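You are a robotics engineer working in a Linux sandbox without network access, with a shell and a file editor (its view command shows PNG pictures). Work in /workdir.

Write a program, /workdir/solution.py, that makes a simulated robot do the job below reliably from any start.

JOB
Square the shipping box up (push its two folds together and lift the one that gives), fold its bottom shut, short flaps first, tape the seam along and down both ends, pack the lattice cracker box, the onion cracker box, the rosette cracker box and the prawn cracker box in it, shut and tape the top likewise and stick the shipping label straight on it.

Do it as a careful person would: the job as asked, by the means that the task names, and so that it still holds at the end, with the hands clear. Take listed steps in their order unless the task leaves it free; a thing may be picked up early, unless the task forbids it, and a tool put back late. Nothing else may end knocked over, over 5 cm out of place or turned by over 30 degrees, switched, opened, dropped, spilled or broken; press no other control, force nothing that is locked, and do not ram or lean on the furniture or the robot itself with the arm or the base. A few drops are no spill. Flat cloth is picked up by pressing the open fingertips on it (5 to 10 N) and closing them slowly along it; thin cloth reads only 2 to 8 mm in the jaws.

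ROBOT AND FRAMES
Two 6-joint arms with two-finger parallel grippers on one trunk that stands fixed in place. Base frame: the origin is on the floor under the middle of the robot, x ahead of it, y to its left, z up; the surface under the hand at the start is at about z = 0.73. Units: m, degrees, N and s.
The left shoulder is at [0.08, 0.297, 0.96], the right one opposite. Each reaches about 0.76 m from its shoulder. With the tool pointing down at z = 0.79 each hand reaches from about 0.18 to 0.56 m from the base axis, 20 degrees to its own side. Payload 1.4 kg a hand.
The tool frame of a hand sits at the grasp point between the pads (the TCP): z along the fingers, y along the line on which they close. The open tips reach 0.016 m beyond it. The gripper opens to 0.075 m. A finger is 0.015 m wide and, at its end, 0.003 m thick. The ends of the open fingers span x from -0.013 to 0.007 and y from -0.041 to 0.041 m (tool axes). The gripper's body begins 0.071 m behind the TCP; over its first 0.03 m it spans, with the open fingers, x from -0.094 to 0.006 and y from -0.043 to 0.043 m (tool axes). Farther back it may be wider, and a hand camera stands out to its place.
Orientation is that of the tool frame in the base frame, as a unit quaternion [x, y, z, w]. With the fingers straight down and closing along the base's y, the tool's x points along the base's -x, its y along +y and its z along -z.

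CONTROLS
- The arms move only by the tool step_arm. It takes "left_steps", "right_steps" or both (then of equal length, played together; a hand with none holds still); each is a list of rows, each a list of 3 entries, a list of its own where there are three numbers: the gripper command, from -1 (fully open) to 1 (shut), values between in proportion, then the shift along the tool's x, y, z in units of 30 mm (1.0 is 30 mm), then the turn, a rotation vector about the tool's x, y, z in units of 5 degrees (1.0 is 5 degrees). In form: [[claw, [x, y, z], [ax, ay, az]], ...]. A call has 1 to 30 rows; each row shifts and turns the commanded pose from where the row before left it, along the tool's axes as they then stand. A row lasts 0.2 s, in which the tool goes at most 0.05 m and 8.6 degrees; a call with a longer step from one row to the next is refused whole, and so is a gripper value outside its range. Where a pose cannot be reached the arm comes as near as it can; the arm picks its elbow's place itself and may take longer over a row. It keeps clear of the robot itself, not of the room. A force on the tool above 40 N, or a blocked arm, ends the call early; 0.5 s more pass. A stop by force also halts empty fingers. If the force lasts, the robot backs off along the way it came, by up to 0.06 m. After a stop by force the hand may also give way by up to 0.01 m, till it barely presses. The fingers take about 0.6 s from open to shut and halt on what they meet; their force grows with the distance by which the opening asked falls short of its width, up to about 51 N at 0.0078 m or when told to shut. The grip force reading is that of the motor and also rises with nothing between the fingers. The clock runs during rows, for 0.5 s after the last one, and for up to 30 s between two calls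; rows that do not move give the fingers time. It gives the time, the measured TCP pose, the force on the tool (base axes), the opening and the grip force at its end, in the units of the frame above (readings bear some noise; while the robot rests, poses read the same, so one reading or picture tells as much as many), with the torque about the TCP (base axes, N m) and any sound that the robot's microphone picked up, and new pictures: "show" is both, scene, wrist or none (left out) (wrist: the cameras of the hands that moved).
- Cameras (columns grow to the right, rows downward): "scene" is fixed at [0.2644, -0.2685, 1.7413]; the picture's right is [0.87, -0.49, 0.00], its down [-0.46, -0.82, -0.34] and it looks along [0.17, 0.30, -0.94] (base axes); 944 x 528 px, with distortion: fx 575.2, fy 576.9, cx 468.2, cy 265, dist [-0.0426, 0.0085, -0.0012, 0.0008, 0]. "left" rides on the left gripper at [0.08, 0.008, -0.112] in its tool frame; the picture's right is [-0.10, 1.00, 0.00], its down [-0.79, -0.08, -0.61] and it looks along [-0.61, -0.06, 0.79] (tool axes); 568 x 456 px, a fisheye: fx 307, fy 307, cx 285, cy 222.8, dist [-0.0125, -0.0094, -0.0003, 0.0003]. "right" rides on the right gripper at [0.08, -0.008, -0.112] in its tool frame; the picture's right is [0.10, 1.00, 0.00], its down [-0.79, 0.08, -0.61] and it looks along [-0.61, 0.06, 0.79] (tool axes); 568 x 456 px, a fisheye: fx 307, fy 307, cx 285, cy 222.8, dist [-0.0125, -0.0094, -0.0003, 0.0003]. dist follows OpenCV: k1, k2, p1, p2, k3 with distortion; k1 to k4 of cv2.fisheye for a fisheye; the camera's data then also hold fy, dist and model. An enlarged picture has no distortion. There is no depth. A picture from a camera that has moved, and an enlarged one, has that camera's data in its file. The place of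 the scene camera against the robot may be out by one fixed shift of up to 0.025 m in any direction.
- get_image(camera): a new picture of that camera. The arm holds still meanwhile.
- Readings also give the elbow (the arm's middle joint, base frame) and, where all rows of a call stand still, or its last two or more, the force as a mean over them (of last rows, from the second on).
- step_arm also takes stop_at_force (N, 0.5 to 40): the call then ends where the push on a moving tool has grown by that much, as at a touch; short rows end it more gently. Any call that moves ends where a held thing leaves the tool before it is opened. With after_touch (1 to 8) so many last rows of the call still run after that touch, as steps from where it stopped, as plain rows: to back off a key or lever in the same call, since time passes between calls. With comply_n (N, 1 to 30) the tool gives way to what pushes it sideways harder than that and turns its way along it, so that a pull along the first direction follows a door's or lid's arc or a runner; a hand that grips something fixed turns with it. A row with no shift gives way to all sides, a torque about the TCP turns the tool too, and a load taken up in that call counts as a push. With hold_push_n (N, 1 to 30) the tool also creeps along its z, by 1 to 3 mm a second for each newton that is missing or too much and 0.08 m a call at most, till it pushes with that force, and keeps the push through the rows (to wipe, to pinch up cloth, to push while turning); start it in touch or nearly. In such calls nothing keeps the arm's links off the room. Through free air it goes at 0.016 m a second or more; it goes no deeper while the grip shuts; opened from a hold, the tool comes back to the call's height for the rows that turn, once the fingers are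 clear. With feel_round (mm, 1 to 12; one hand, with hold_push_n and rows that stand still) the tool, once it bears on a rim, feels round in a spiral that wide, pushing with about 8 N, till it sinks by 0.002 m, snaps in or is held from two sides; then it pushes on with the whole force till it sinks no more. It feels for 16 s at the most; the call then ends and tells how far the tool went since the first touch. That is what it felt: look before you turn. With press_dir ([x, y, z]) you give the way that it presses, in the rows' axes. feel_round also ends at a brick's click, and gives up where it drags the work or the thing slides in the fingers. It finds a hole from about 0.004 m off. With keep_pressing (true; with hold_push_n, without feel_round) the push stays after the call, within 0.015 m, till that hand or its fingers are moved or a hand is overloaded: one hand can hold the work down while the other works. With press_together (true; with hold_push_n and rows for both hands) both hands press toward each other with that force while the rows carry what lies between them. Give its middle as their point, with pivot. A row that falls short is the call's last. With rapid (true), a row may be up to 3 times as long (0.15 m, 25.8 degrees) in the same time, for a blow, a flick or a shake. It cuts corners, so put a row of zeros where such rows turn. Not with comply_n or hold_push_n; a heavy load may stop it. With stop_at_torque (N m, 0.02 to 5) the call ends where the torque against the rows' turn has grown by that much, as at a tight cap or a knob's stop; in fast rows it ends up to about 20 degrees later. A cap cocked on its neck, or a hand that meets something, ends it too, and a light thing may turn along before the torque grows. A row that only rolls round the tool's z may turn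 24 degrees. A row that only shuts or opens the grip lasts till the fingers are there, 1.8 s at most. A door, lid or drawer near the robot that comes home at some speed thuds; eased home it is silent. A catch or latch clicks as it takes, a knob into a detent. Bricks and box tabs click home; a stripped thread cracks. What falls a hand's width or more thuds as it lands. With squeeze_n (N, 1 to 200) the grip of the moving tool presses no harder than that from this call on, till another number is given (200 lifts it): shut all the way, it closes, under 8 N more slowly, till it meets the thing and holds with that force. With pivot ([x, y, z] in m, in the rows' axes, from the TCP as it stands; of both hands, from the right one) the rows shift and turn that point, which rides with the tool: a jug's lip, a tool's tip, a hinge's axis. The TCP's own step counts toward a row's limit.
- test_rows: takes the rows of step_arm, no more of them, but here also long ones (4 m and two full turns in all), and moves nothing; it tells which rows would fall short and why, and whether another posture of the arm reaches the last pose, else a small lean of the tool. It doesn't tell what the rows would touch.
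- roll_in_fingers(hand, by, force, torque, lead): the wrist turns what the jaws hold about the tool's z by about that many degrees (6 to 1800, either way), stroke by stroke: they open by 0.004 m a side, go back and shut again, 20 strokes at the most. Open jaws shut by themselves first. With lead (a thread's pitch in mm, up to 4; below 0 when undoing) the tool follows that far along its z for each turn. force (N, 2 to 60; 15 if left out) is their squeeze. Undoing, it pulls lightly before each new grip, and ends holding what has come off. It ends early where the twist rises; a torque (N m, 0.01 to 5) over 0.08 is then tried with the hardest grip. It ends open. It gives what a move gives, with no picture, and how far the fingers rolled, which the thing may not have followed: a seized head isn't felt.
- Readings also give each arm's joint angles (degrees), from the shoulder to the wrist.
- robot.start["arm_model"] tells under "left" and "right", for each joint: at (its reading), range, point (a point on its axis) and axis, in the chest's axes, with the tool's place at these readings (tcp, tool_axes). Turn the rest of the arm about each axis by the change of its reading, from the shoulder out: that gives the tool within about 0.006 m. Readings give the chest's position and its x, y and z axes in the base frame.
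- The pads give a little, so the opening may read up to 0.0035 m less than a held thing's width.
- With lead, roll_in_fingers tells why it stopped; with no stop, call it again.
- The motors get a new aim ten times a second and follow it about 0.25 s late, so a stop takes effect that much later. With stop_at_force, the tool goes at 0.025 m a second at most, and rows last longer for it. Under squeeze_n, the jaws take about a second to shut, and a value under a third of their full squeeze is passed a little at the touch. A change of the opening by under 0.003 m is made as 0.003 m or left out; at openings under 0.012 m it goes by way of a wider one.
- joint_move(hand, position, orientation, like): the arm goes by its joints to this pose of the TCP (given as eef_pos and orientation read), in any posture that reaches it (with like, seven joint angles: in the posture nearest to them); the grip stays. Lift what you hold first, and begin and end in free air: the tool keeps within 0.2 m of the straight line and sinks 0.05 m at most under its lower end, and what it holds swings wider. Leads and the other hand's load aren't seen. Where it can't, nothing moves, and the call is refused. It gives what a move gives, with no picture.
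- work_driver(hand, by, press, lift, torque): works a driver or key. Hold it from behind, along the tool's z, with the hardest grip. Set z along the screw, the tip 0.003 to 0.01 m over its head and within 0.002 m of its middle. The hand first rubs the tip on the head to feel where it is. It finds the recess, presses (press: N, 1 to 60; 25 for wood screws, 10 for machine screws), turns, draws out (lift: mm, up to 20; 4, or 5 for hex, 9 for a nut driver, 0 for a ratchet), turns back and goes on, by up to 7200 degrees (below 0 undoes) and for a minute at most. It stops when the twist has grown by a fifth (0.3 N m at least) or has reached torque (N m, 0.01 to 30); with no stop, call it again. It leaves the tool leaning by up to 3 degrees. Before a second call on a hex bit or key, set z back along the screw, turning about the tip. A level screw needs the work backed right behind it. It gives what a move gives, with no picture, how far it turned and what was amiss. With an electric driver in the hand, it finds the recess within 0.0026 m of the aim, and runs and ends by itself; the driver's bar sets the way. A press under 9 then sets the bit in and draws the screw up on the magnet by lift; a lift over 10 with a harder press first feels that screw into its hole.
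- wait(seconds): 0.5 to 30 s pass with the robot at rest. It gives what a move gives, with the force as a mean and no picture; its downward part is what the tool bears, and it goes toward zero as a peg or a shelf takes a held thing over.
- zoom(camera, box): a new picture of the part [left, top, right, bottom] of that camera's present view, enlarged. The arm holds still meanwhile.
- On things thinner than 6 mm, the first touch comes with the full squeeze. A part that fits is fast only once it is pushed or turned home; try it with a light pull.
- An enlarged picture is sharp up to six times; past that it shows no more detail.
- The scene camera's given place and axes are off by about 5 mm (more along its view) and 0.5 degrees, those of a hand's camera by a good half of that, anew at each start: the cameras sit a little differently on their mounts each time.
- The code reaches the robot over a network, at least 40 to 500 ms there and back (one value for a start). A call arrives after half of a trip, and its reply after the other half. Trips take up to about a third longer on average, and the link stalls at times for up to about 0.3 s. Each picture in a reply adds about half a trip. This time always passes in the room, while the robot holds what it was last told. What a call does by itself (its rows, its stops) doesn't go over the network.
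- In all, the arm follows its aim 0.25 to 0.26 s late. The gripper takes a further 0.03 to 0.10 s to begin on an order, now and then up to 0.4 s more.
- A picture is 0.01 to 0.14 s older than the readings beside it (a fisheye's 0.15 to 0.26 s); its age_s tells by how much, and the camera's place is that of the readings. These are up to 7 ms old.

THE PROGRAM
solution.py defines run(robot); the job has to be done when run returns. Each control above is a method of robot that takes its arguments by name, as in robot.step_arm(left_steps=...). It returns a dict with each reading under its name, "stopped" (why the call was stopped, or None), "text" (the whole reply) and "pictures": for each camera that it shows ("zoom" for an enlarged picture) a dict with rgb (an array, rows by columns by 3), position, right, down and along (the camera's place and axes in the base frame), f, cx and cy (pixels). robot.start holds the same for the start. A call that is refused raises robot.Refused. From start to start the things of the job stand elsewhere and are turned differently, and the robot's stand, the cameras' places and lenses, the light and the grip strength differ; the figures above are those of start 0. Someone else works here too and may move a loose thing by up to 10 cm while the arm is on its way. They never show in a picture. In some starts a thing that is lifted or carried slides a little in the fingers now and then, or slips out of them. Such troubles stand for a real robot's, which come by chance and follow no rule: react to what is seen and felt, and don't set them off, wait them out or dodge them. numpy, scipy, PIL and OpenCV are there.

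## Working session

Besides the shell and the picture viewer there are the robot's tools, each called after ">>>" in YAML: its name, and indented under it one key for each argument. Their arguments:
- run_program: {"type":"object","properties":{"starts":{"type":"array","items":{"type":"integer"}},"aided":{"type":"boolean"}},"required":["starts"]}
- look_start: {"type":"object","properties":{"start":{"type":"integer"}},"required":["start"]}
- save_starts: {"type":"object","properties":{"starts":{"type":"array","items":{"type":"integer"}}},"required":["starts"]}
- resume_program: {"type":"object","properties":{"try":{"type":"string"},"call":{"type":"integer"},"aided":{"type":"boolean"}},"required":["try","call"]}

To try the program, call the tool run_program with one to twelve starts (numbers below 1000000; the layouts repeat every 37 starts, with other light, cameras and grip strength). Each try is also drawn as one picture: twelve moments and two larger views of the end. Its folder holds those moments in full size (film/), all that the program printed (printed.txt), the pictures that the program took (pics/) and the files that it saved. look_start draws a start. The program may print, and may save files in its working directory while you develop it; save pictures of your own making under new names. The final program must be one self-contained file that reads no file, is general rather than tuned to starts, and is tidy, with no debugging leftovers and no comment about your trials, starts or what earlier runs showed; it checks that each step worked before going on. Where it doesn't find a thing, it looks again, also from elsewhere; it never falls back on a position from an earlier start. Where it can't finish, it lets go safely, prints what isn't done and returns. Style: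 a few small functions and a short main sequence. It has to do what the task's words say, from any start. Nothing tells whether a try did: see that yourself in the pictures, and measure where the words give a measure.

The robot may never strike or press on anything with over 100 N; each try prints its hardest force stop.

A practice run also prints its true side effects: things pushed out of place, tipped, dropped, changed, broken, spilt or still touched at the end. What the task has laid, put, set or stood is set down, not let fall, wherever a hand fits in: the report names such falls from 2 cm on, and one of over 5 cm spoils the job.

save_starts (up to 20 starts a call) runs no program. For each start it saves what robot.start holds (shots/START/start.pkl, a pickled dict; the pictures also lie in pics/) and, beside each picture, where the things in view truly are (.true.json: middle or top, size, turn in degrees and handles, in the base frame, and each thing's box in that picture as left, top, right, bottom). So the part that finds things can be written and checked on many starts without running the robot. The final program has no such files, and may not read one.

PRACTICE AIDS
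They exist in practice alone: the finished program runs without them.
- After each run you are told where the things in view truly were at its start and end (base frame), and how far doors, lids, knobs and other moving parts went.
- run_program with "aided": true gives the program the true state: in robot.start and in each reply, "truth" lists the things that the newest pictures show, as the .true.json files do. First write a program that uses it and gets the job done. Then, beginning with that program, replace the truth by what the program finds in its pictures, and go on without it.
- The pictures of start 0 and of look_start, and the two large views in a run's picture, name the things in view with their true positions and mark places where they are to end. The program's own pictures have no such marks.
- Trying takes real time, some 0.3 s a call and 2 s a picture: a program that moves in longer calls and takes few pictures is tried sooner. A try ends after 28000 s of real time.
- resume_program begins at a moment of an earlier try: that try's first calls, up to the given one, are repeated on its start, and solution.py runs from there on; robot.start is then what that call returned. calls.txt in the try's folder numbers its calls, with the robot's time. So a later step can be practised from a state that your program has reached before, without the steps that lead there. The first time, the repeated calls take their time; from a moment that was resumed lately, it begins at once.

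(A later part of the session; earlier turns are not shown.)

```bash
cd /workdir && ls src dev && wc -l src/*.py && cat dev/b.sh && cat src/y_dev.py | head -150
```

```text
dev:
b.sh
build.sh
calchk.py
cam.py
col.py
crop.py
e1.py
e10.py
e11.py
e12.py
e13.py
e14.py
e15.py
e16.py
e17.py
e18.py
e19.py
e2.py
e20.py
e21.py
e22.py
e23.py
e24.py
e25.py
e26.py
e27.py
e28.py
e29.py
e3.py
e30.py
e31.py
e32.py
e33.py
e34.py
e35.py
e36.py
e37.py
e38.py
e39.py
e4.py
e40.py
e5.py
e6.py
e7.py
e8.py
e9.py
fl.py
g.sh
gun.py
gunshape.py
kin.py
l.sh
last.sh
lb.py
lib0.py
mk.sh
mk7.sh
mont.py
o.sh
pk.py
pl.py
s.sh
steps.py
top.py
tp.py
vis.py
vis2.py
vk.py

src:
a_geometry.py
b_arms.py
c_vision.py
d_scene.py
e_poses.py
e_things.py
f_box.py
g_fold.py
h_tape.py
i_flip.py
j_pack.py
k_label.py
x_main.py
y_dev.py
z_main.py
   161 src/a_geometry.py
   317 src/b_arms.py
   359 src/c_vision.py
   250 src/d_scene.py
   118 src/e_poses.py
   269 src/e_things.py
   373 src/f_box.py
   203 src/g_fold.py
   123 src/h_tape.py
    64 src/i_flip.py
    68 src/j_pack.py
    77 src/k_label.py
    99 src/x_main.py
   168 src/y_dev.py
    29 src/z_main.py
  2678 total
#!/bin/bash
# b.sh LAST_STEP [RUN FIRST_STEP]: dev build
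cd /workdir/src; { cat [a-x]_*.py y_dev.py; echo "LAST_STEP = $1"; if [ -n "$2" ]; then echo "RESUME = ('$2', $3)"; else echo "RESUME = None"; fi; echo "TRACE.update('$TRACE'.split())"; [ -n "$EXTRA" ] && cat $EXTRA; cat z_main.py; } > ../solution.py; python3 -c "import ast;ast.parse(open('../solution.py').read())"
if [ -n "$2" ]; then python3 - "$2" "$3" <<'P'
import sys,glob,pickle
for r in sys.argv[1].split(','):
  for f in sorted(glob.glob(f'/workdir/runs/{r}_start*/state_{sys.argv[2]}.pkl')):
    t=pickle.load(open(f,'rb'))['t']; d=f.rsplit('/',1)[0]
    L=[(abs(float(l.split()[1])-t),int(l.split()[0])) for l in open(d+'/calls.txt') if l.split()[0].isdigit()]
    print(d.split('/')[-1],'call',min(L)[1],end='; ')
print()
P
fi
MOST = 4
import sys, builtins, pickle, time as _time, traceback, io, glob, re
np.set_printoptions(precision=3, suppress=True, linewidth=220)
_log = open("log.txt", "w")
def log(*a, **k):
    builtins.print(*a, **k, file=_log); _log.flush()
TRUTH = {}
def print(*a): log('\n', now(), *a, end='')
class Spy:
    def __init__(s, robot):
        s.r, s.start, s.Refused, s.t = robot, robot.start, robot.Refused, 0; s.note(robot.start); SPY[:] = [s]
    def note(s, r):
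        for t in r.get("truth", []): TRUTH[t["name"]] = dict(t, when=s.r._n)
        s.t = r.get("time", s.t); s.last = r if "left_contact_force" in r else getattr(s, "last", None)
        if r.get("stopped"): log(" STOP", s.r._n - 1, r["stopped"][8:(400 if "TEXT" in TRACE else 70)], end="")
        if r.get("heard") and not MUTE: log(" <%s>" % re.sub("[^a-z]+", " ", str(r["heard"])).strip()[:24], end="")
        for l in r["text"].split("\n"):
            if "out of reach" in l: log(" SHORT", s.r._n - 1, l[:1], l if "TEXT" in TRACE else l[l.find("("):][:90].replace("the ", ""), end="")
        return r
    def __getattr__(s, name):
        return lambda **k: s.note(getattr(s.r, name)(**k))
SPY = []
def now(): return "#%d" % (SPY[0].r._n - 1)
def fresh(name):
    t = TRUTH.get(name); return t if t and t["when"] >= SPY[0].r._n - 3 else None
def true_spot(name):
    if name == "flat":
        i = TRUTH.get("shipping box inside"); return i and np.r_[(np.array(i["top"]) + 0.08 * toward(i["yaw"]) + 0.045 * toward(i["yaw"] + 90))[:2], i["yaw"]]
    t = TRUTH.get(dict(label="shipping label", gun="red tape gun").get(name, name + " cracker box"))
    if not t: return None
    if name == "gun": return np.r_[(np.array(t["centre"]) + spin(2, t["yaw"]) @ [-0.0934, -0.017, 0])[:2], t["yaw"]]
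    return np.r_[t["centre"][:2], t["yaw"] + 90 * (name == "label")]
def off(name, T):
    t = true_spot(name)
    if t is None: return sp(T) if name != "leaflet" else ""
    d = spot_of(T) - t; return "%.0f,%.0f/%.0f" % (d[0] * 1000, d[1] * 1000, wrapped(d[2]))
def ints(v): return ",".join("-" if x is None else "%.0f" % x for x in v)
def sp(T): s = spot_of(T); return "(%.3f,%.3f,%.0f)" % tuple(s)
def true_box(empty=True):
    """true frame in the bottom-up convention (or top-up), shear, upper angles"""
    w = [t["now"] if n != "back" else 180 - t["now"] for n in ("left", "right", "back") for t in [fresh("shipping box %s wall" % n)] if t]
    sh = w[0] if w else 90; F = carton(sh); P, Q, ang = [], [], [None] * 4
    for k, n in enumerate(("left", "right", "front", "back")):
        t = fresh("shipping box %s wall" % n) or (n == "front" and fresh("shipping box"))
        if t: P.append(F[3 * k, 0]); Q.append(t["centre"])
        for j, end in ((1, "bottom"), (2, "top")):
            t = fresh("shipping box %s %s flap" % (n, end))
            if t:
                P.append(F[3 * k + j, 0] - F[3 * k + j, 2]); Q.append(t["pivot"])
                if (j == 1) == empty: ang[k if empty or k > 1 else 1 - k] = t["now"]
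    if len(P) < 3 or np.linalg.svd(P - np.mean(P, 0))[1][1] < 0.01: return None, sh, ang
    P, Q = np.array(P), np.array(Q); R = Rotation.align_vectors(Q - Q.mean(0), P - P.mean(0))[0].as_matrix()
    T = pose(Q.mean(0) - R @ P.mean(0), R)
    return (T, sh, ang) if empty else (T @ pose(R=spin(1, 180)), 180 - sh, ang)
def box_truth(box, ref=None):
    T, sh, ang = true_box(box.empty); out = "T%.0f[%s]" % (sh, ints(ang))
    if T is None: return out
    if ref is None: d = difference(box.T, T); return out + " e%s/%.0f" % (ints(d[3:] * 1000), d[2])
    D = inverse(ref) @ T; return out + " @%s/%s" % (ints(D[:3, 3] * 1000), ints(difference(D, pose())[:3])) + (" P%s th%.0f" % (" ".join(ints(place(inverse(T) @ a.pose, a.tip) * 1000) for a in box.rig.arms), np.degrees(np.arccos(T[2, 2]))) if "PTS" in TRACE else "")
TRACE = set(); _go = Rig.go
def go(s, goals, within=pose(), *a, **k):
    st = [f for f in traceback.extract_stack() if f.name not in ("go", "settle", "<listcomp>", "roll", "hover")][-1:]; st = [f for f in st if f.name in TRACE]
    if not st: return _go(s, goals, within, *a, **k)
    e = _go(s, goals, within, *a, **dict(k, show="scene")); out = ""
    for arm, way in goals.items():
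        T = goal_in(within, way[-1] if isinstance(way, list) else way)[0]; R = within[:3, :3]
        out += " %s%s f%s" % (arm.name[0], ints((place(arm.pose, arm.tip) - place(T, arm.tip)) @ R * 1000), ints(np.array(SPY[0].last[arm.name + "_contact_force"]) @ R))
    if len(s.right.held) > 2: out += gun_truth(s.right, within)
    log("\n ", now(), "L%d" % st[-1].lineno, out, box_truth(BOX[0], within), end=""); return e
def gun_truth(arm, B):
    t = fresh("red tape gun"); G = arm.pose @ inverse(arm.grip); out = " R%s" % ints(place(inverse(B) @ G, ROLLER) * 1000 - 1000 * LID * Z)
    if t and t["when"] == SPY[0].r._n:
        out += " G%s %s" % (ints((np.array(t["centre"]) - place(G, np.array([0.0934, 0.017, 0]))) @ B[:3, :3] * 1000), {k: v for k, v in t.items() if k not in ("name", "centre", "size", "when")} if "RAW" in TRACE else "")
    return out
Rig.go = go; BOX = []
class _P(pickle.Pickler):
    def persistent_id(s, o):
        if isinstance(o, Spy): return "robot"
        if isinstance(o, type) and globals().get(o.__name__) is o: return o.__name__
def _make(cls): return cls.__new__(cls)
def save(scene, tag, name):
    objs = dict(scene=scene, rig=scene.rig, left=scene.rig.left, right=scene.rig.right, box=scene.box)
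    def enc(v):
        for k, o in objs.items():
            if o is not None and v is o: return "@" + k
        return type(v)(map(enc, v)) if isinstance(v, (tuple, list)) else v
    n = SPY[0].r._n - 1
    pickle.dump(dict({k: {a: enc(v) for a, v in vars(o).items() if a != "robot"} for k, o in objs.items() if o}, t=SPY[0].t), open(f"state_{tag}.pkl", "wb"))
    log(f"\n== {tag} {name} #{n} t={SPY[0].t:.0f}", end="")
def restore(robot, data):
    data['scene'].setdefault('misses', dict.fromkeys(THINGS, 0))
    objs = {k: _make(c) for k, c in dict(scene=Scene, rig=Rig, left=Arm, right=Arm, box=Box).items() if k in data}
    def dec(v):
        return objs[v[1:]] if isinstance(v, str) and v[:1] == "@" else type(v)(map(dec, v)) if isinstance(v, (tuple, list)) else v
    for k, o in objs.items(): vars(o).update({a: dec(v) for a, v in data[k].items()})
    objs["scene"].form = {n: THINGS[n] if n == "gun" and len(f) == 4 else f for n, f in objs["scene"].form.items()}
    for k, d in (("box", dict(taped=RESUME[1] % 50 > 5, packed=list(CRACKERS) * (RESUME[1] % 50 > 7))), ("left", dict(holds=None, adrift=None)), ("right", dict(holds=None, adrift=None))):
        for a, v in d.items(): vars(objs[k]).setdefault(a, v)
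    for k in ("left", "right"): objs[k].folded = Arm(k, objs[k].side).folded
    objs["rig"].robot = Spy(robot); return objs["scene"]
_find = Scene.find
def find(s, name, views, spots=None):
    before = dict(s.at); ok = _find(s, name, views, spots); log("", name[:3], ok and off(name, s.at[name]), end=";"); FINDS.append(0)
    pickle.dump(dict(name=name, at=before, after=s.at.get(name), ok=ok, spots=None if spots is None else np.float16(spots), true=true_spot(name), views=dumped(views)), open("find_%s_%d.pkl" % (now()[1:], len(FINDS)), "wb"))
    return ok
FINDS = []
def dumped(views): return [(v.T, v.spread, np.packbits(v.free > 0.5), v.tag) for v in views]
Scene.find = find
_Fit = Fit.__init__
def _init(s, *a, **k): _Fit(s, *a, **k); LAST[:] = [s]
LAST = []; Fit.__init__ = _init
_look = Box.look; _fit = Box.fit; SH = []
def fit(s, views, *a): r = _fit(s, views, *a); SH.append((r, views, LAST[0])); return r
def tcp_shifts(rig, fit):
    out = ""
    for v, n in zip(fit.views, fit.nudges):
        for a in rig.arms:
            if v.tag[1] == a.name: p = place(inverse(a.mount), 0 * X); out += " %s%s" % (a.name[0], ints((place(nudged(v.T, n), p) - place(v.T, p)) * 1000))
    return out
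Box.fit = fit
def look(s, *a, **k):
    guess = copy.copy(s); name = traceback.extract_stack()[-2].name; ok = False; SH.clear()
    try: d = _look(s, *a, **k); ok = True; return d
    finally:
        log("\n", now(), name[:9], sp(s.T), "mv%.0f" % (length(s.T[:3, 3] - guess.T[:3, 3]) * 1000), "%.0f[%s]" % (s.shear, ints(s.upper)), "/".join("%.0f" % (100 * r[0]) for r in SH[:13]), box_truth(s) + tcp_shifts(s.rig, max(SH, key=lambda r: r[0])[2]), "" if ok else "FAILED", end="")
        pickle.dump(dict(T=guess.T, shear=guess.shear, upper=guess.upper, lower=guess.lower, a=a, k=k, truth={n: t for n in TRUTH for t in [fresh(n)] if t},
                         views=dumped(SH[0][1])), open("look_%s.pkl" % now()[1:], "wb"))
Box.look = look
_view = Scene.view
def view(s, arm=None, *a, **k):
    v = _view(s, arm, *a, **k); name = arm.name if arm else "scene"; v.tag = (int(v.picture["rgb"][::7, ::7].sum()), name, s.tone.get(name, 0.)); return v
_send = Rig.send
def send(s, ways, options):
    stopped = _send(s, ways, options); row = int(re.search(r"row (\d+)", stopped).group(1)) - 1 if stopped and "row" in stopped else -1
    for arm, way in ways.items():
        d = difference(way[min(row, len(way) - 1)], arm.reading)
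        if length(d[3:]) > 0.11 or stopped: log(" [%s gap%.0f/%.0f q%s f%.0f]" % (arm.name[0], length(d[3:]) * 1000, length(d[:3]), ints(arm.ik(way[min(row, len(way) - 1)]) - arm.ik(arm.reading)), length(np.array(SPY[0].last[arm.name + "_contact_force"]))), end="")
    return stopped
Rig.send = send
_jump = Rig.jump
def jump(s, arm, T):
    before, t = [a.reading for a in s.arms], SPY[0].t; _jump(s, arm, T)
    log(" JUMP%s" % arm.name[0], "moved", *["%.0f" % (1000 * apart(a.reading, b)) for a, b in zip(s.arms, before)], "%.1fs" % (SPY[0].t - t), end="")
Rig.jump = jump
Scene.view = view
_best = Station.best
def best(s, *a, **k):
    T, score = _best(s, *a, **k)
    if traceback.extract_stack()[-2].name != "make_room": log(" spot", sp(T), "%.0f" % score, end="")
    return T, score
```

```bash
cd /workdir && cat src/z_main.py && cat src/x_main.py && cat /tmp/s13.py
```

```text
class Enough(BaseException): pass
SEEN = []
def succeeds(action, subject):
    subject.rig.stops = 0
    if BOX:
        f = sys._getframe(1); f = f if "number" in f.f_locals else f.f_back
        n = f.f_locals["number"]; tag = n + 50 * (action is recover)
        save(subject.scene, tag + 100 * SEEN.count(tag), action.__name__); SEEN.append(tag)
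        if n > LAST_STEP or sum(t >= 50 for t in SEEN) > MOST: raise Enough
    try: action(subject)
    except Trouble as e:
        log("\n", now(), "Trouble:", e, *["%s" % f.name for f in traceback.extract_tb(e.__traceback__)[1:4]], end=""); return False
    return True
def run(robot):
    try:
        if RESUME:
            states = [pickle.load(open(f, "rb")) for r in RESUME[0].split(",") for f in glob.glob("/workdir/runs/%s_start*/state_%d.pkl" % (r, RESUME[1]))]
            scene = restore(robot, min(states, key=lambda d: sum(length(d[h]["reading"][:3, 3] - robot.start[h + "_eef_pos"]) for h in ("left", "right")) + abs(d["t"] - robot.start["time"]) * 1e-4)); number = RESUME[1] % 100
        else:
            scene = Scene(Rig(Spy(robot))); check(any(succeeds(Scene.survey, scene) for _ in range(2)), "no survey"); log("\n", *[n[:3] + " " + off(n, T) + ";" for n, T in scene.at.items()], end="")
            Box(scene, scene.at.pop("flat") @ LYING, 2); number = 0
        BOX[:] = [scene.box]
        if number >= 50: scene.rig.stops = 0; recover(scene.box); number = due(scene.box, number - 50)
        log("\n== 99", "DONE" if not work(scene.box, number) else "UNDONE", now(), end="")
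    except Enough: pass
    except Exception as e:
        log("\n", now(), "EXC", repr(e), *["%s:%d" % (f.name, f.lineno) for f in traceback.extract_tb(e.__traceback__)[1:]]); scene.view()
    log()


# ---------------------------------------------------------------- the job

def make_room(box):
    """Moves the things that are in the way of the work, or that the left hand cannot reach."""
    scene, rig = box.scene, box.rig
    stations = [opening_station(box), standing_station(box), turning_station(box), packing_station(box)]
    stations += [short_flap_station(box, arm) for arm in rig.arms] + [taping_station(box, z) for z in (STANDING, UPRIGHT)]
    reserved = [(stations[0].best(LOOSE)[0], np.array([0.26, 0.14, 1]))]

    def clear(name):
        return clear_away(scene, name, when_packing(box), reserved, 0)

    for _ in range(4):
        if readiness(scene, "gun")[1] < 3:
            clear_away(scene, "gun")
    for station in stations:
        for name in station.hindrances():
            clear(name)
    for _ in range(5):
        names = sorted(stranded(when_packing(box, ())), key=lambda name: -handiness(scene, name, rig.arms))
        nearest = min(CRACKERS, key=lambda name: scene.at[name][0, 3])
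        if not (names and any(clear(name) for name in names + [nearest])):
            break


def tidy_up(box):
    """Puts the gun back, as near to where it lay as there is room."""
    scene, home = box.scene, box.scene.home["gun"]

    def nearness(frames):
        return -100 * length(place(frames, GUN_OUTLINE) - place(home, GUN_OUTLINE)).mean(-1)

    scene.park(box.rig.left)
    for _ in range(4):
        if toppled(scene, "gun") or handiness(scene, "gun", [box.rig.right]) < 1:
            clear_away(scene, "gun")
    frames = level(spot_of(home) + GUN_STEPS, home[2, 3])
    frames = frames[scene.room(frames, GUN_OUTLINE[3:], ("gun",), 0) > 2]
    frames = frames[handle_reach(scene, frames) > 3]
    frames = frames[np.argsort(-nearness(frames))[:20]]
    for _ in range(3):
        if len(frames) and nearness(scene.at["gun"]) < nearness(frames[0]) - 2.5:
            move(scene, "gun", frames, nearness(frames))
    scene.park(box.rig.right)


def recover(box):
    """Frees both hands, and looks at the box and at what has been dropped."""
    scene, rig = box.scene, box.rig
    for arm in rig.arms:
        if arm.holds:
            rig.go({arm: [arm.pose, raised(arm.pose, 0.05)]}, speed=0.015)
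        else:
            box.leave(arm)
    for arm in rig.arms:
        if arm.holds in LOOSE:
            put(scene, arm, arm.holds, scene.aside[arm.holds])
        scene.watch(arm, box.T, None if arm.holds else OPEN)
    box.locate()
    for name in LOOSE:
        if name not in scene.at and name not in box.packed:
            scene.seek(name)


CLOSING = (fold_short_flaps, fold_long_flaps, tape_seam)
STEPS = (make_room, unfold, stand_up, *CLOSING, turn_over, pack, *CLOSING, take_label, stick_label, tidy_up, check_label)


def due(box, number):
    """The number of the step to go on with, by the look of the box, after this one has failed."""
    if STEPS[number] not in (unfold, stand_up, *CLOSING):
        return number - (STEPS[number] is pack)
    if box.lying:
        return STEPS.index(unfold if box.shear < 12 else stand_up)
    first = STEPS.index(fold_short_flaps, 0 if box.empty else STEPS.index(pack))
    return first + int(box.upper[[LEFT, RIGHT]].min() > 78 and box.shear > 75)


def work(box, number=0):
    """Does the steps from this one on, and returns those that are left undone."""
    setbacks = 0
    while number < len(STEPS) and setbacks < 8:
        if succeeds(STEPS[number], box):
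            number += 1
        elif any(succeeds(recover, box) for _ in range(3)):
            number, setbacks = due(box, number), setbacks + 1
        else:
            break
    return STEPS[number:]


def run(robot):
    scene, undone = Scene(Rig(robot)), STEPS
    if any(succeeds(Scene.survey, scene) for _ in range(2)):
        undone = work(Box(scene, scene.at.pop("flat") @ LYING, 2))
    if undone:
        print("Not done:", ", ".join(step.__name__.replace("_", " ") for step in undone))
exec(open('/tmp/sv.py').read().split("if __name__")[0])
def mkstate(d,call,T,upper,packed):
    s=replay(d); s.survey(); print('\n   =>',*[n[:3]+' '+off(s.TR,n,T)+';' for n,T in s.at.items()])
    for k in ('park','postures','seek','find','seen','TR'): vars(s).pop(k)
    for k in ('transit','grip'): vars(s.rig).pop(k)
    s.at.pop('flat'); b=Box(s,T,90); b.upper=np.array(upper,float); b.lower=np.full(4,90.); b.taped=True; b.packed=list(packed)
    for n in packed: s.aside[n]=s.at.pop(n)
    for n in LOOSE:
        if n in s.at: s.aside[n]=s.at.pop(n)
    objs=dict(scene=s,rig=s.rig,left=s.rig.left,right=s.rig.right,box=b)
    def enc(v):
        for k,o in objs.items():
            if v is o: return '@'+k
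        return type(v)(map(enc,v)) if isinstance(v,(tuple,list)) else v
    t=[float(l.split()[1]) for l in open(f'/workdir/runs/{d}/calls.txt') if l.split()[0]==str(call)][0]
    return s,lambda tag:pickle.dump(dict({k:{a:enc(v) for a,v in vars(o).items() if a!='robot'} for k,o in objs.items()},t=t),open(f'/workdir/runs/{d}/state_{tag}.pkl','wb'))
def boxT(x,y,h): return level((*(np.array([x,y])-0.081*toward(h+90)[:2]),h),UPRIGHT)
if __name__=='__main__':
  for d,call,T,up,pk,tag in (('148_start303',867,boxT(0.525,-0.077,-42),(88,88,53,53),CRACKERS,60),('148_start307',1143,boxT(0.52,-0.098,-49),(88,88,53,53),CRACKERS,60),('148_start305',764,boxT(0.52,-0.043,-81),(0,0,0,0),CRACKERS[:3],57)):
    s,save=mkstate(d,call,T,up,pk)
    if '305' in d: s.at['gun']=level((0.127-0.0934*np.cos(0.52)-0.008,-0.593+0.047-0.015,-30),0.759)
    save(tag)
```

```bash
cd /workdir && cat src/e_things.py && cat src/e_poses.py
```

```text
# ---------------------------------------------------------------- the tape gun and the cracker boxes

def from_above(places, z, ends, pitches):
    """Grips across a thing's y."""
    x, end, pitch = grid(places, ends, pitches).T
    return pose(np.c_[x, 0 * x, z + 0 * x], down(end, pitch))


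LOOSE = ("gun",) + CRACKERS
HANDLE_GRIPS = np.vstack([from_above([0.025], -0.004, [0], range(10, 51, 10)), from_above([0.03], -0.004, [180], range(-30, 31, 10))])
RIGHTING_GRIPS = np.vstack([from_above([0.01], 0, [0], (30, 40, 50)), from_above([0.022], 0.003, [180], range(-40, 1, 10))])
CRACKER_GRIPS = from_above((-0.022, 0, 0.022), 0.003, (0, 180), range(-30, 61, 10))
ROLL_GRIPS = from_above([0.123], 0, (0, 180), range(-20, 31, 10))
NOSE_GRIPS = pose(ROLLER + 0.008 * Z, down(*grid((-30, 150), range(-20, 41, 10)).T))
NOSE_SLANTS = np.array([0, -20, 20, -40, 40])
GUN_STEPS = grid(*[np.arange(-0.16, 0.17, 0.02)] * 2, range(-60, 61, 15))
PACKING_GRIPS = np.array([CRACKER_GRIP, HALF_TURN @ CRACKER_GRIP])
SLANTS = grid((0, -11, 11, -22, 22, -40, 40), (0, -6, 6), (0, -11, 11))


def holding(arm, name, grip):
    """Notes that the arm holds a thing by this grip."""
    T, arm.grip = inverse(grip), grip
    if name == "gun":
        arm.carry([[*place(T, HUB), 0.055], [*place(T, ROLLER), 0.022], [*place(T, -0.05 * X), 0.02]], 5, place(T, 0.11 * X), place(T, ROLLER), name)
    else:
        arm.carry([[*place(T, x * X), 0.03] for x in (-0.025, 0.025)], 0.5, name=name)
    return arm


def toppled(scene, name):
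    """Whether a thing lies on a face from which it has to be laid over."""
    return len(scene.form[name]) > 4


def thickness(scene, name):
    """The opening of the jaws on a thing; the gun is taken by its handle or, when it stands on edge, by its roll."""
    half = scene.form[name][3][1]
    return 0.022 if name == "gun" and half > 0.04 else 2 * half - 0.001


def span(scene, name):
    return 0.058 if name == "gun" and thickness(scene, name) < 0.03 else OPEN


def hovering(T):
    return raised(backed(T, 0.035), 0.04)


def handling(scene, arm, name, T):
    """How easily the open hand gets to poses at a thing."""
    arm, blocks = copy.copy(arm), scene.blocks(name)
    arm.carry(None)
    return np.minimum(np.minimum(*(arm.ease(pose(), P, blocks, span(scene, name) - 0.005, TABLE - 0.014) for P in (T, hovering(T)))), 8)


def slanted(scene, arm, name, T, grips):
    """For each grip on a thing in frame T, the easiest slant of it, which the jaws straighten as they shut, and its score."""
    R = spin(2, SLANTS[:, 2]) @ spin(0, SLANTS[:, 0]) @ spin(1, SLANTS[:, 1])
    poses = pose(grips[:, None, :3, 3] + np.maximum(np.abs(SLANTS[:, :1]) - 22, 0) / 3500 * Z, R @ grips[:, None, :3, :3])
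    score = handling(scene, arm, name, T @ poses) - np.abs(SLANTS) @ [1 / 6, 1 / 8, 1 / 4]
    return poses[np.arange(len(grips)), score.argmax(1)], score.max(1)


def readiness(scene, name):
    """The easiest of the grips by which a thing is used, and its score."""
    arm, grips = (scene.rig.right, GUN_GRIP[None]) if name == "gun" else (scene.rig.left, PACKING_GRIPS)
    score = slanted(scene, arm, name, scene.at[name], grips)[1] - 99 * toppled(scene, name) - 2 * scene.misses[name]
    return grips[score.argmax()], score.max()


def take(scene, arm, name, grip):
    """Takes a thing up; returns whether it lay as expected and is in the hand."""
    rig, before, form = scene.rig, scene.at[name], scene.form[name]
    slant = slanted(scene, arm, name, before, grip[None])[0][0]
    above = blend(slant, hovering(slant), 0.7)
    scene.transit(arm, before @ hovering(slant), OPEN)
    rig.settle({arm: above}, before, 1)
    scene.recheck(name)
    T = scene.at[name]
    T = T @ HALF_TURN if name in CRACKERS and T[:3, 0] @ before[:3, 0] < 0 else T
    if apart(T, before) > 0.025 or scene.form[name][1] != form[1]:
        return False
    arm.jaws, scene.aside[name] = span(scene, name), T
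    rig.settle({arm: above}, T, tolerance=0.003)
    if rig.settle({arm: slant}, T, tolerance=0.003, blocked=0.018) < 0.018:
        rig.grip(arm, 0, 4, squeeze_n=200 if name == "gun" else 25)
    if abs(arm.width - thickness(scene, name)) > 0.007:
        scene.misses[name] += 1
        rig.grip(arm, OPEN)
        rig.go({arm: hovering(arm.pose)})
        scene.recheck(name)
        return False
    found = (inverse(T) @ arm.pose)[:3] * [[1], [0], [1]]
    holding(arm, name, pose(found[:, 3], frame(found[:, 2], found[:, 0])))
    scene.misses[name] = 0
    del scene.at[name]
    rig.go({arm: hovering(T @ slant)}, speed=0.015)
    return still_held(scene, arm, name)


def still_held(scene, arm, name):
    """Whether a thing is still in the hand; if it has slipped out, it is looked for."""
    if arm.width > 0.012:
        return True
    arm.carry(None)
    scene.rig.grip(arm, OPEN, 1)
    scene.seek(name)
    return False


def regard_gun(scene):
    """Finds by the right hand's camera how the gun sits in the fingers, in which it sags; returns whether it showed."""
    right, (faces, colours) = scene.rig.right, THINGS["gun"][0]
    pads = pose(right.grip[:3, 3])
    right.carry(None)

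    def grip(x):
        return nudged(pads, x) @ inverse(pads) @ right.grip

    fit = Fit(lambda x: moved(right.pose @ inverse(grip(x)), faces), colours, np.zeros(6), (1, 6, 1, 0.005, 0.001, 0.002),
              [scene.view(right, (0.2, 0.001))], 0.015, 0.004)
    holding(right, "gun", grip(fit.x * (fit.share > 0.5)))
    return fit.share > 0.5


def put(scene, arm, name, T):
    """Sets the thing in the hand down in frame T."""
    rig, goal = scene.rig, T @ arm.grip
    if name == "gun" and not toppled(scene, name):
        regard_gun(scene)
        goal = T @ slanted(scene, arm, name, T, arm.grip[None])[0][0]
    scene.transit(arm, hovering(goal), speed=0.025)
    rig.settle({arm: blend(goal, hovering(goal), 0.4)}, tries=1)
    if still_held(scene, arm, name):
        rig.go({arm: (raised(goal, -0.004), -2 * Z)}, learn=0.5, touching=[arm], speed=0.006)
        arm.carry(None)
        rig.go({arm: raised(goal, -0.002)}, speed=0.006)
        rig.grip(arm, span(scene, name) if name == "gun" else min(arm.width + 0.018, OPEN))
        if T[2, 2] < 0.9:
            rig.go({arm: backed(arm.pose, 0.045)}, speed=0.012)
        arm.jaws = OPEN
        rig.go({arm: hovering(arm.pose)}, speed=0.02)
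        scene.at[name], scene.form[name] = level(spot_of(T), THINGS[name][1]), THINGS[name]
        scene.recheck(name)


def free_frames(scene, name, z):
    """Frames in which a thing has room on its side of the table, scored by how far they are from the work and the edges."""
    if name == "gun":
        spots, outline = grid(np.arange(0, 0.6, 0.025), np.arange(-0.75, -0.35, 0.025), range(-70, 101, 10)), GUN_OUTLINE
    else:
        spots, outline = grid(np.arange(0.2, 0.7, 0.025), np.arange(0.05, 0.6, 0.025), range(0, 360, 30)), CRACKER_OUTLINE
    frames = level(spots, z)
    frames = frames[scene.room(frames, outline, (name,), -0.01) > 5]
    P = place(frames, outline)
    inside = -block_gap(P, 0, (scene.at["table"], TABLE_TOP)).max(1)
    return frames, 60 * np.minimum(length(P[..., :2] - [0.45, -0.1]).min(1), 0.36) + 40 * np.minimum(inside, 0.08)


def grips_on(scene, name):
    if name in CRACKERS:
        return CRACKER_GRIPS[np.abs(CRACKER_GRIPS[:, 0, 3]) < scene.form[name][3][0]]
    if thickness(scene, name) > 0.03:
        return raised(ROLL_GRIPS, TABLE + 0.083 - scene.form[name][1])
    return RIGHTING_GRIPS if toppled(scene, name) else HANDLE_GRIPS


def handiness(scene, name, arms):
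    """The score of the easiest grip that one of the arms can get on a thing."""
    return max(slanted(scene, arm, name, scene.at[name], grips_on(scene, name))[1].max() for arm in arms)


def move(scene, name, frames, worth, least=-12):
    """Moves a thing to the one of the frames that is worth most, by grips that score at least this; returns whether it tried."""
    plans, family, misses = [], grips_on(scene, name), scene.misses[name]
    for arm in scene.rig.arms if name in CRACKERS else [scene.rig.right]:
        here = slanted(scene, arm, name, scene.at[name], family)[1] + min(misses, 2) * RANDOM.normal(size=len(family))
        for k in np.argsort(-here)[:12]:
            if here[k] > max(here.max() - 4, least):
                there = handling(scene, arm, name, frames @ family[k]) if len(frames) > 1 else slanted(scene, arm, name, frames, family[[k]])[1]
                score = 3 * np.minimum(there, 5) + 5 * min(here[k], 3) + here[k] / 2 + worth
                plans += [(score.max(), arm, frames[score.argmax()], family[k])] * bool(there[score.argmax()] > least)
    if not plans:
        return False
    _, arm, T, grip = max(plans, key=lambda plan: plan[0])
    if name in CRACKERS:
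        if min(apart(T @ turn, scene.at[name]) for turn in (pose(), HALF_TURN)) < 0.03 and not misses:
            return False
        scene.park(scene.rig.other(arm))
    if take(scene, arm, name, grip):
        put(scene, arm, name, T)
    if name in CRACKERS and arm.side < 0:
        scene.park(arm)
    return True


def handle_reach(scene, frames):
    return handling(scene, scene.rig.right, "gun", frames[:, None] @ grips_on(scene, "gun")[::2]).max(1)


def next_drag(scene):
    """The gun's frames on a short, free way to where its handle can be reached, the grip by which to pull it, and that grip's score.

    Pulled far to a side, the gun swings in behind its nose.
    """
    mirror = np.diag([1, -1 if toppled(scene, "gun") else 1, 1, 1])
    distance, heading = grid(np.arange(0.06, 0.35, 0.02), range(-143, 108, 10)).T
    run, aside = np.linspace(0, 1, 5)[:, None] * distance, heading - np.clip(heading, -53, 17)
    ways = pose(ROLLER + run[..., None] * toward(heading), spin(2, aside * (1 - np.exp(-run / 0.15)))) @ pose(-ROLLER)
    ways = scene.at["gun"] @ mirror @ ways @ mirror
    rooms = [scene.room(ways, GUN_OUTLINE[3:] @ mirror[:3, :3], ("gun",) + but, -0.01) for but in ((), ("leaflet",))]
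    lack = np.maximum(*[min(room[0, 0], 4) - room.min(0) for room in rooms])
    worth = handle_reach(scene, ways[-1]) - 15 * distance - np.abs(aside) / 30 - np.maximum(lack, 0)
    best = np.argsort(-worth)[:150]
    grips = pose(NOSE_GRIPS[:, :3, 3], spin(2, NOSE_SLANTS)[:, None] @ NOSE_GRIPS[:, :3, :3])
    grips = mirror @ grips.reshape(-1, 4, 4) @ mirror
    ease = handling(scene, scene.rig.right, "gun", ways[::2, best, None] @ grips).min(0) - np.repeat(np.abs(NOSE_SLANTS), len(NOSE_GRIPS)) / 10
    k = (worth[best] + 3 * np.minimum(ease.max(1), 0)).argmax()
    return ways[:, best[k]], grips[ease[k].argmax()], ease[k].max()


def drag_gun(scene):
    """Pulls the gun by its nose if its handle is too far off or under the trunk; returns whether it tried."""
    rig, right = scene.rig, scene.rig.right
    direct = handiness(scene, "gun", [right])
    if direct >= 1 or thickness(scene, "gun") > 0.03:
        return False
    way, grip, ease = next_drag(scene)
    if ease <= max(direct, -12):
        return False
    scene.transit(right, hovering(way[0] @ grip), OPEN)
    if scene.recheck("gun") < 0.03:
        way = scene.at["gun"] @ inverse(way[0]) @ way
        rig.settle({right: blend(grip, hovering(grip), 0.7)}, way[0])
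        rig.settle({right: grip}, way[0], tolerance=0.003)
        rig.grip(right, 0, 4, squeeze_n=25)
        rig.go({right: list(way @ grip)}, learn=0.5, speed=0.01)
        rig.go({right: right.pose})
        scene.at["gun"] = level(spot_of(right.pose @ inverse(grip)), way[0, 2, 3])
        rig.grip(right, OPEN)
        rig.go({right: hovering(right.pose)}, speed=0.02)
        scene.recheck("gun")
    return True


def clear_away(scene, name, later=None, reserved=(), least=-12):
    """Moves a thing out of the way and off the reserved blocks, to where it is easy to take up for its use in the later scene.

    A thing that has fallen on the wrong face is laid over. Returns whether a move was tried.
    """
    arm, grips = (scene.rig.right, GUN_GRIP[None]) if name == "gun" else (scene.rig.left, PACKING_GRIPS)
    if name == "gun" and drag_gun(scene):
        return True
    frames, score = free_frames(scene, name, THINGS[name][1])
    if not len(frames):
        return False
    ready = handling(later or scene, arm, name, frames[:, None] @ grips).max(1)
    if name in CRACKERS:
        score += 2 * np.minimum(handling(scene, arm, name, frames[:, None] @ CRACKER_GRIPS[::3]).max(1), 3)
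        score += sum(200 * np.clip(block_gap(place(frames, CRACKER_OUTLINE) - 0.019 * Z, 0, block).min(1), -0.04, 0) for block in reserved)
    score += np.maximum(ready, ready / 5)
    if toppled(scene, name):
        (faces, _), _, _, _, *turns = scene.form[name]
        frames = np.vstack([frames @ pose((resting(faces, R) - THINGS[name][1]) * Z, R) for R, _ in turns])
        score = np.concatenate([score - cost for _, cost in turns])
    return move(scene, name, frames, score, least)

# ---------------------------------------------------------------- hand poses in the box's frame
# Side 1 is the left hand and the left end of the box, side -1 the right.

FLAT, STANDING, UPRIGHT = THINGS["flat"][1], 0.861, 0.786
LID = 0.055
LEAD = -4


def inward(side):
    return 90 - 90 * side


def flap_grip(side, angle=0., wall=-1, along=0.065, pitch=40):
    """A grip on the near (-1) or far (1) upper flap, by the end on this side."""
    hinge = pose((0, 0.082 * wall, 0.051), spin(0, wall * angle))
    return hinge @ pose((-side * along, 0, 0.06), down(inward(side), pitch))


def near_grip(shear):
    """Grips on the near flap that keep clear of the short flap, which stands close behind it in a sheared box."""
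    along = np.clip(0.085 - 0.038 / np.tan(np.radians(min(shear, 80))), -0.02, 0.065)
    return lambda side, angle=0.: flap_grip(side, angle, -1, along)


def end_grip(side, angle=0.):
    """A grip on the very end of the far flap, which leaves the box's top free."""
    return flap_grip(side, angle, 1, 0.097, 74)


def on_flap(heading, angle, reach, aside, lean, tilt=0.):
    """Fingertips on the outside of the upper flap that folds toward the heading."""
    hinge = (-0.11, 0, 0.047) if heading % 180 == 0 else (-0.082, 0, 0.051)
    point = spin(2, heading) @ (hinge + spin(1, angle) @ [-0.002, 0, reach])
    return tip_at(point + aside, spin(0, tilt) @ down(heading, lean), np.interp(angle, (30, 90), (SLANTED_EDGE, STRAIGHT_EDGE)))


def on_short_flap(side, angle, aside=0.):
    """Two fingertips, which take a short flap down into the box."""
    stages = (0, 45, 80, 100, 140, 165)
    reach, y, lean, tilt = (np.interp(angle, stages, values) for values in (
        (0.066, 0.067, 0.063, 0.061, 0.058, 0.058), (aside, 0.6 * aside, 0, 0.004, 0.012, 0.012),
        (28, 36, 38, 38, 24, 10), (4, 5, 7, 7, 12, 12)))
    return on_flap(inward(side), angle, reach, y * Y, lean, tilt)


def holding_short_flap(angle):
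    """The right hand's shut fingers, which keep to the near half of their flap."""
    reach, y, lean = (np.interp(angle, (0, 45, 60, 95), values) for values in (
        (0.062, 0.067, 0.065, 0.054), (0, 0, -0.009, -0.02), (30, 38, 40, 48)))
    return on_flap(180, angle, reach, y * Y, lean)


def on_near_flap(angle):
    reach, x, lean = (np.interp(angle, (0, 50, 85), values) for values in ((0.062, 0.065, 0.056), (0.01, 0.01, 0.04), (22, 38, 40)))
    return on_flap(90, angle, reach, x * X, lean)


def on_far_flap(angle, width):
    """The left hand's far finger on the far flap; its other finger comes down on the near flap."""
    reach = np.interp(angle, (30, 90), (0.064, 0.06)) * toward(angle)
    return tip_at((-0.055, 0.082 - reach[1] - width / 2, 0.053 + reach[0]), down(0, 45), 0.003)


def on_right_wall(shear):
    return tip_at((0.112, -0.08, 0.022) + 0.125 * toward(shear), down(172, 60), SLANTED_EDGE)


def on_lid(z):
    """The left hand flat on the far flap, out of the tape gun's way."""
    return tip_at((-0.02, 0.058, LID + z), down(-55, 72), STRAIGHT_EDGE)


def rolling(x, z, tilt, y=0.):
    """The gun's frame with its roller at x, y and z over the lid, and the handle leading to the left by tilt."""
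    R = spin(1, -tilt) @ np.array([[0, 1, 0], [0, 0, -1], [-1, 0, 0]])
    return pose(np.array([x, y, LID + z]) - R @ ROLLER, R)


def in_box(x, y, z, lean=0.):
    """The left hand with a cracker box whose middle is at x, y, z."""
    return pose((x, y, z), spin(0, lean)) @ CRACKER_GRIP


def clamps(side):
    """Shut fingers on a long wall: for each stage of turning the box over, poses to choose from.

    They stand nearly square to the wall, since slanted fingertips slide on card.
    """
    slant, roll = grid((30, 60, 90), range(-15, 106, 20)).T
    R = spin(1, slant) @ down(-76 * side, 90)
    return np.array([tip_at((-0.012, 0.084 * side, z), R @ spin(2, side * (slant - roll + 68 - turn))) for z, turn in (
        (-0.04, 0), (0.01, 15), (0.028, 45), (0.028, 75), (0.028, 105), (0.015, 135), (-0.012, 135), (-0.037, 135))])


def at_fold(side, x):
    """In the flat box's frame: shut fingers on the table beside a fold, lowest corner first, in several slants to choose from."""
    return np.array([tip_at((-side * x, -0.028, -0.0065), spin(2, 8 * side * np.sign(slant)) @ spin(0, slant) @ spin(1, -side * lean) @ down(90),
                            STRAIGHT_EDGE if slant > 0 else SLANTED_EDGE) for lean in ((28, 18) if side > 0 else [14]) for slant in (15, 28, -14)])


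def pressing(arm, P):
    """In the base frame: fingertips on points, leaning as their distance from the shoulder asks."""
    d = P - arm.axis
    pitch = np.interp(length(d[..., :2]), (0.3, 0.6, 0.7), (5, 35, 55))
    return tip_at(P, down(np.degrees(np.arctan2(d[..., 1], d[..., 0])), pitch), STRAIGHT_EDGE)


def flat_hand(pitch, roll):
    """Fingers that point along x and close vertically."""
    return down(0, pitch) @ spin(2, 90 * np.asarray(roll))


LIFTING_GRIPS = np.array([flap_grip(1, 0, 1, 0.05, 45), flap_grip(1, 0, 1, 0.072, 52)])
SCOOP = np.array([shifted(pose((0, 0.082, 0.131), spin(0, -33)) @ pose((0, -0.082, -0.131)) @ LIFTING_GRIPS, d)
                  for d in ((-0.032, 0.008, 0.032), (0, 0, 0), (0, 0.005, 0), (-0.03, 0.12, -0.03))])
CRACKER_GRIP = pose((0.018, 0, 0.003), down(0, 43))
GUN_GRIP, TAPING_GRIP = pose((0.042, 0, -0.004), down(180, np.array([-7, -10])))
```

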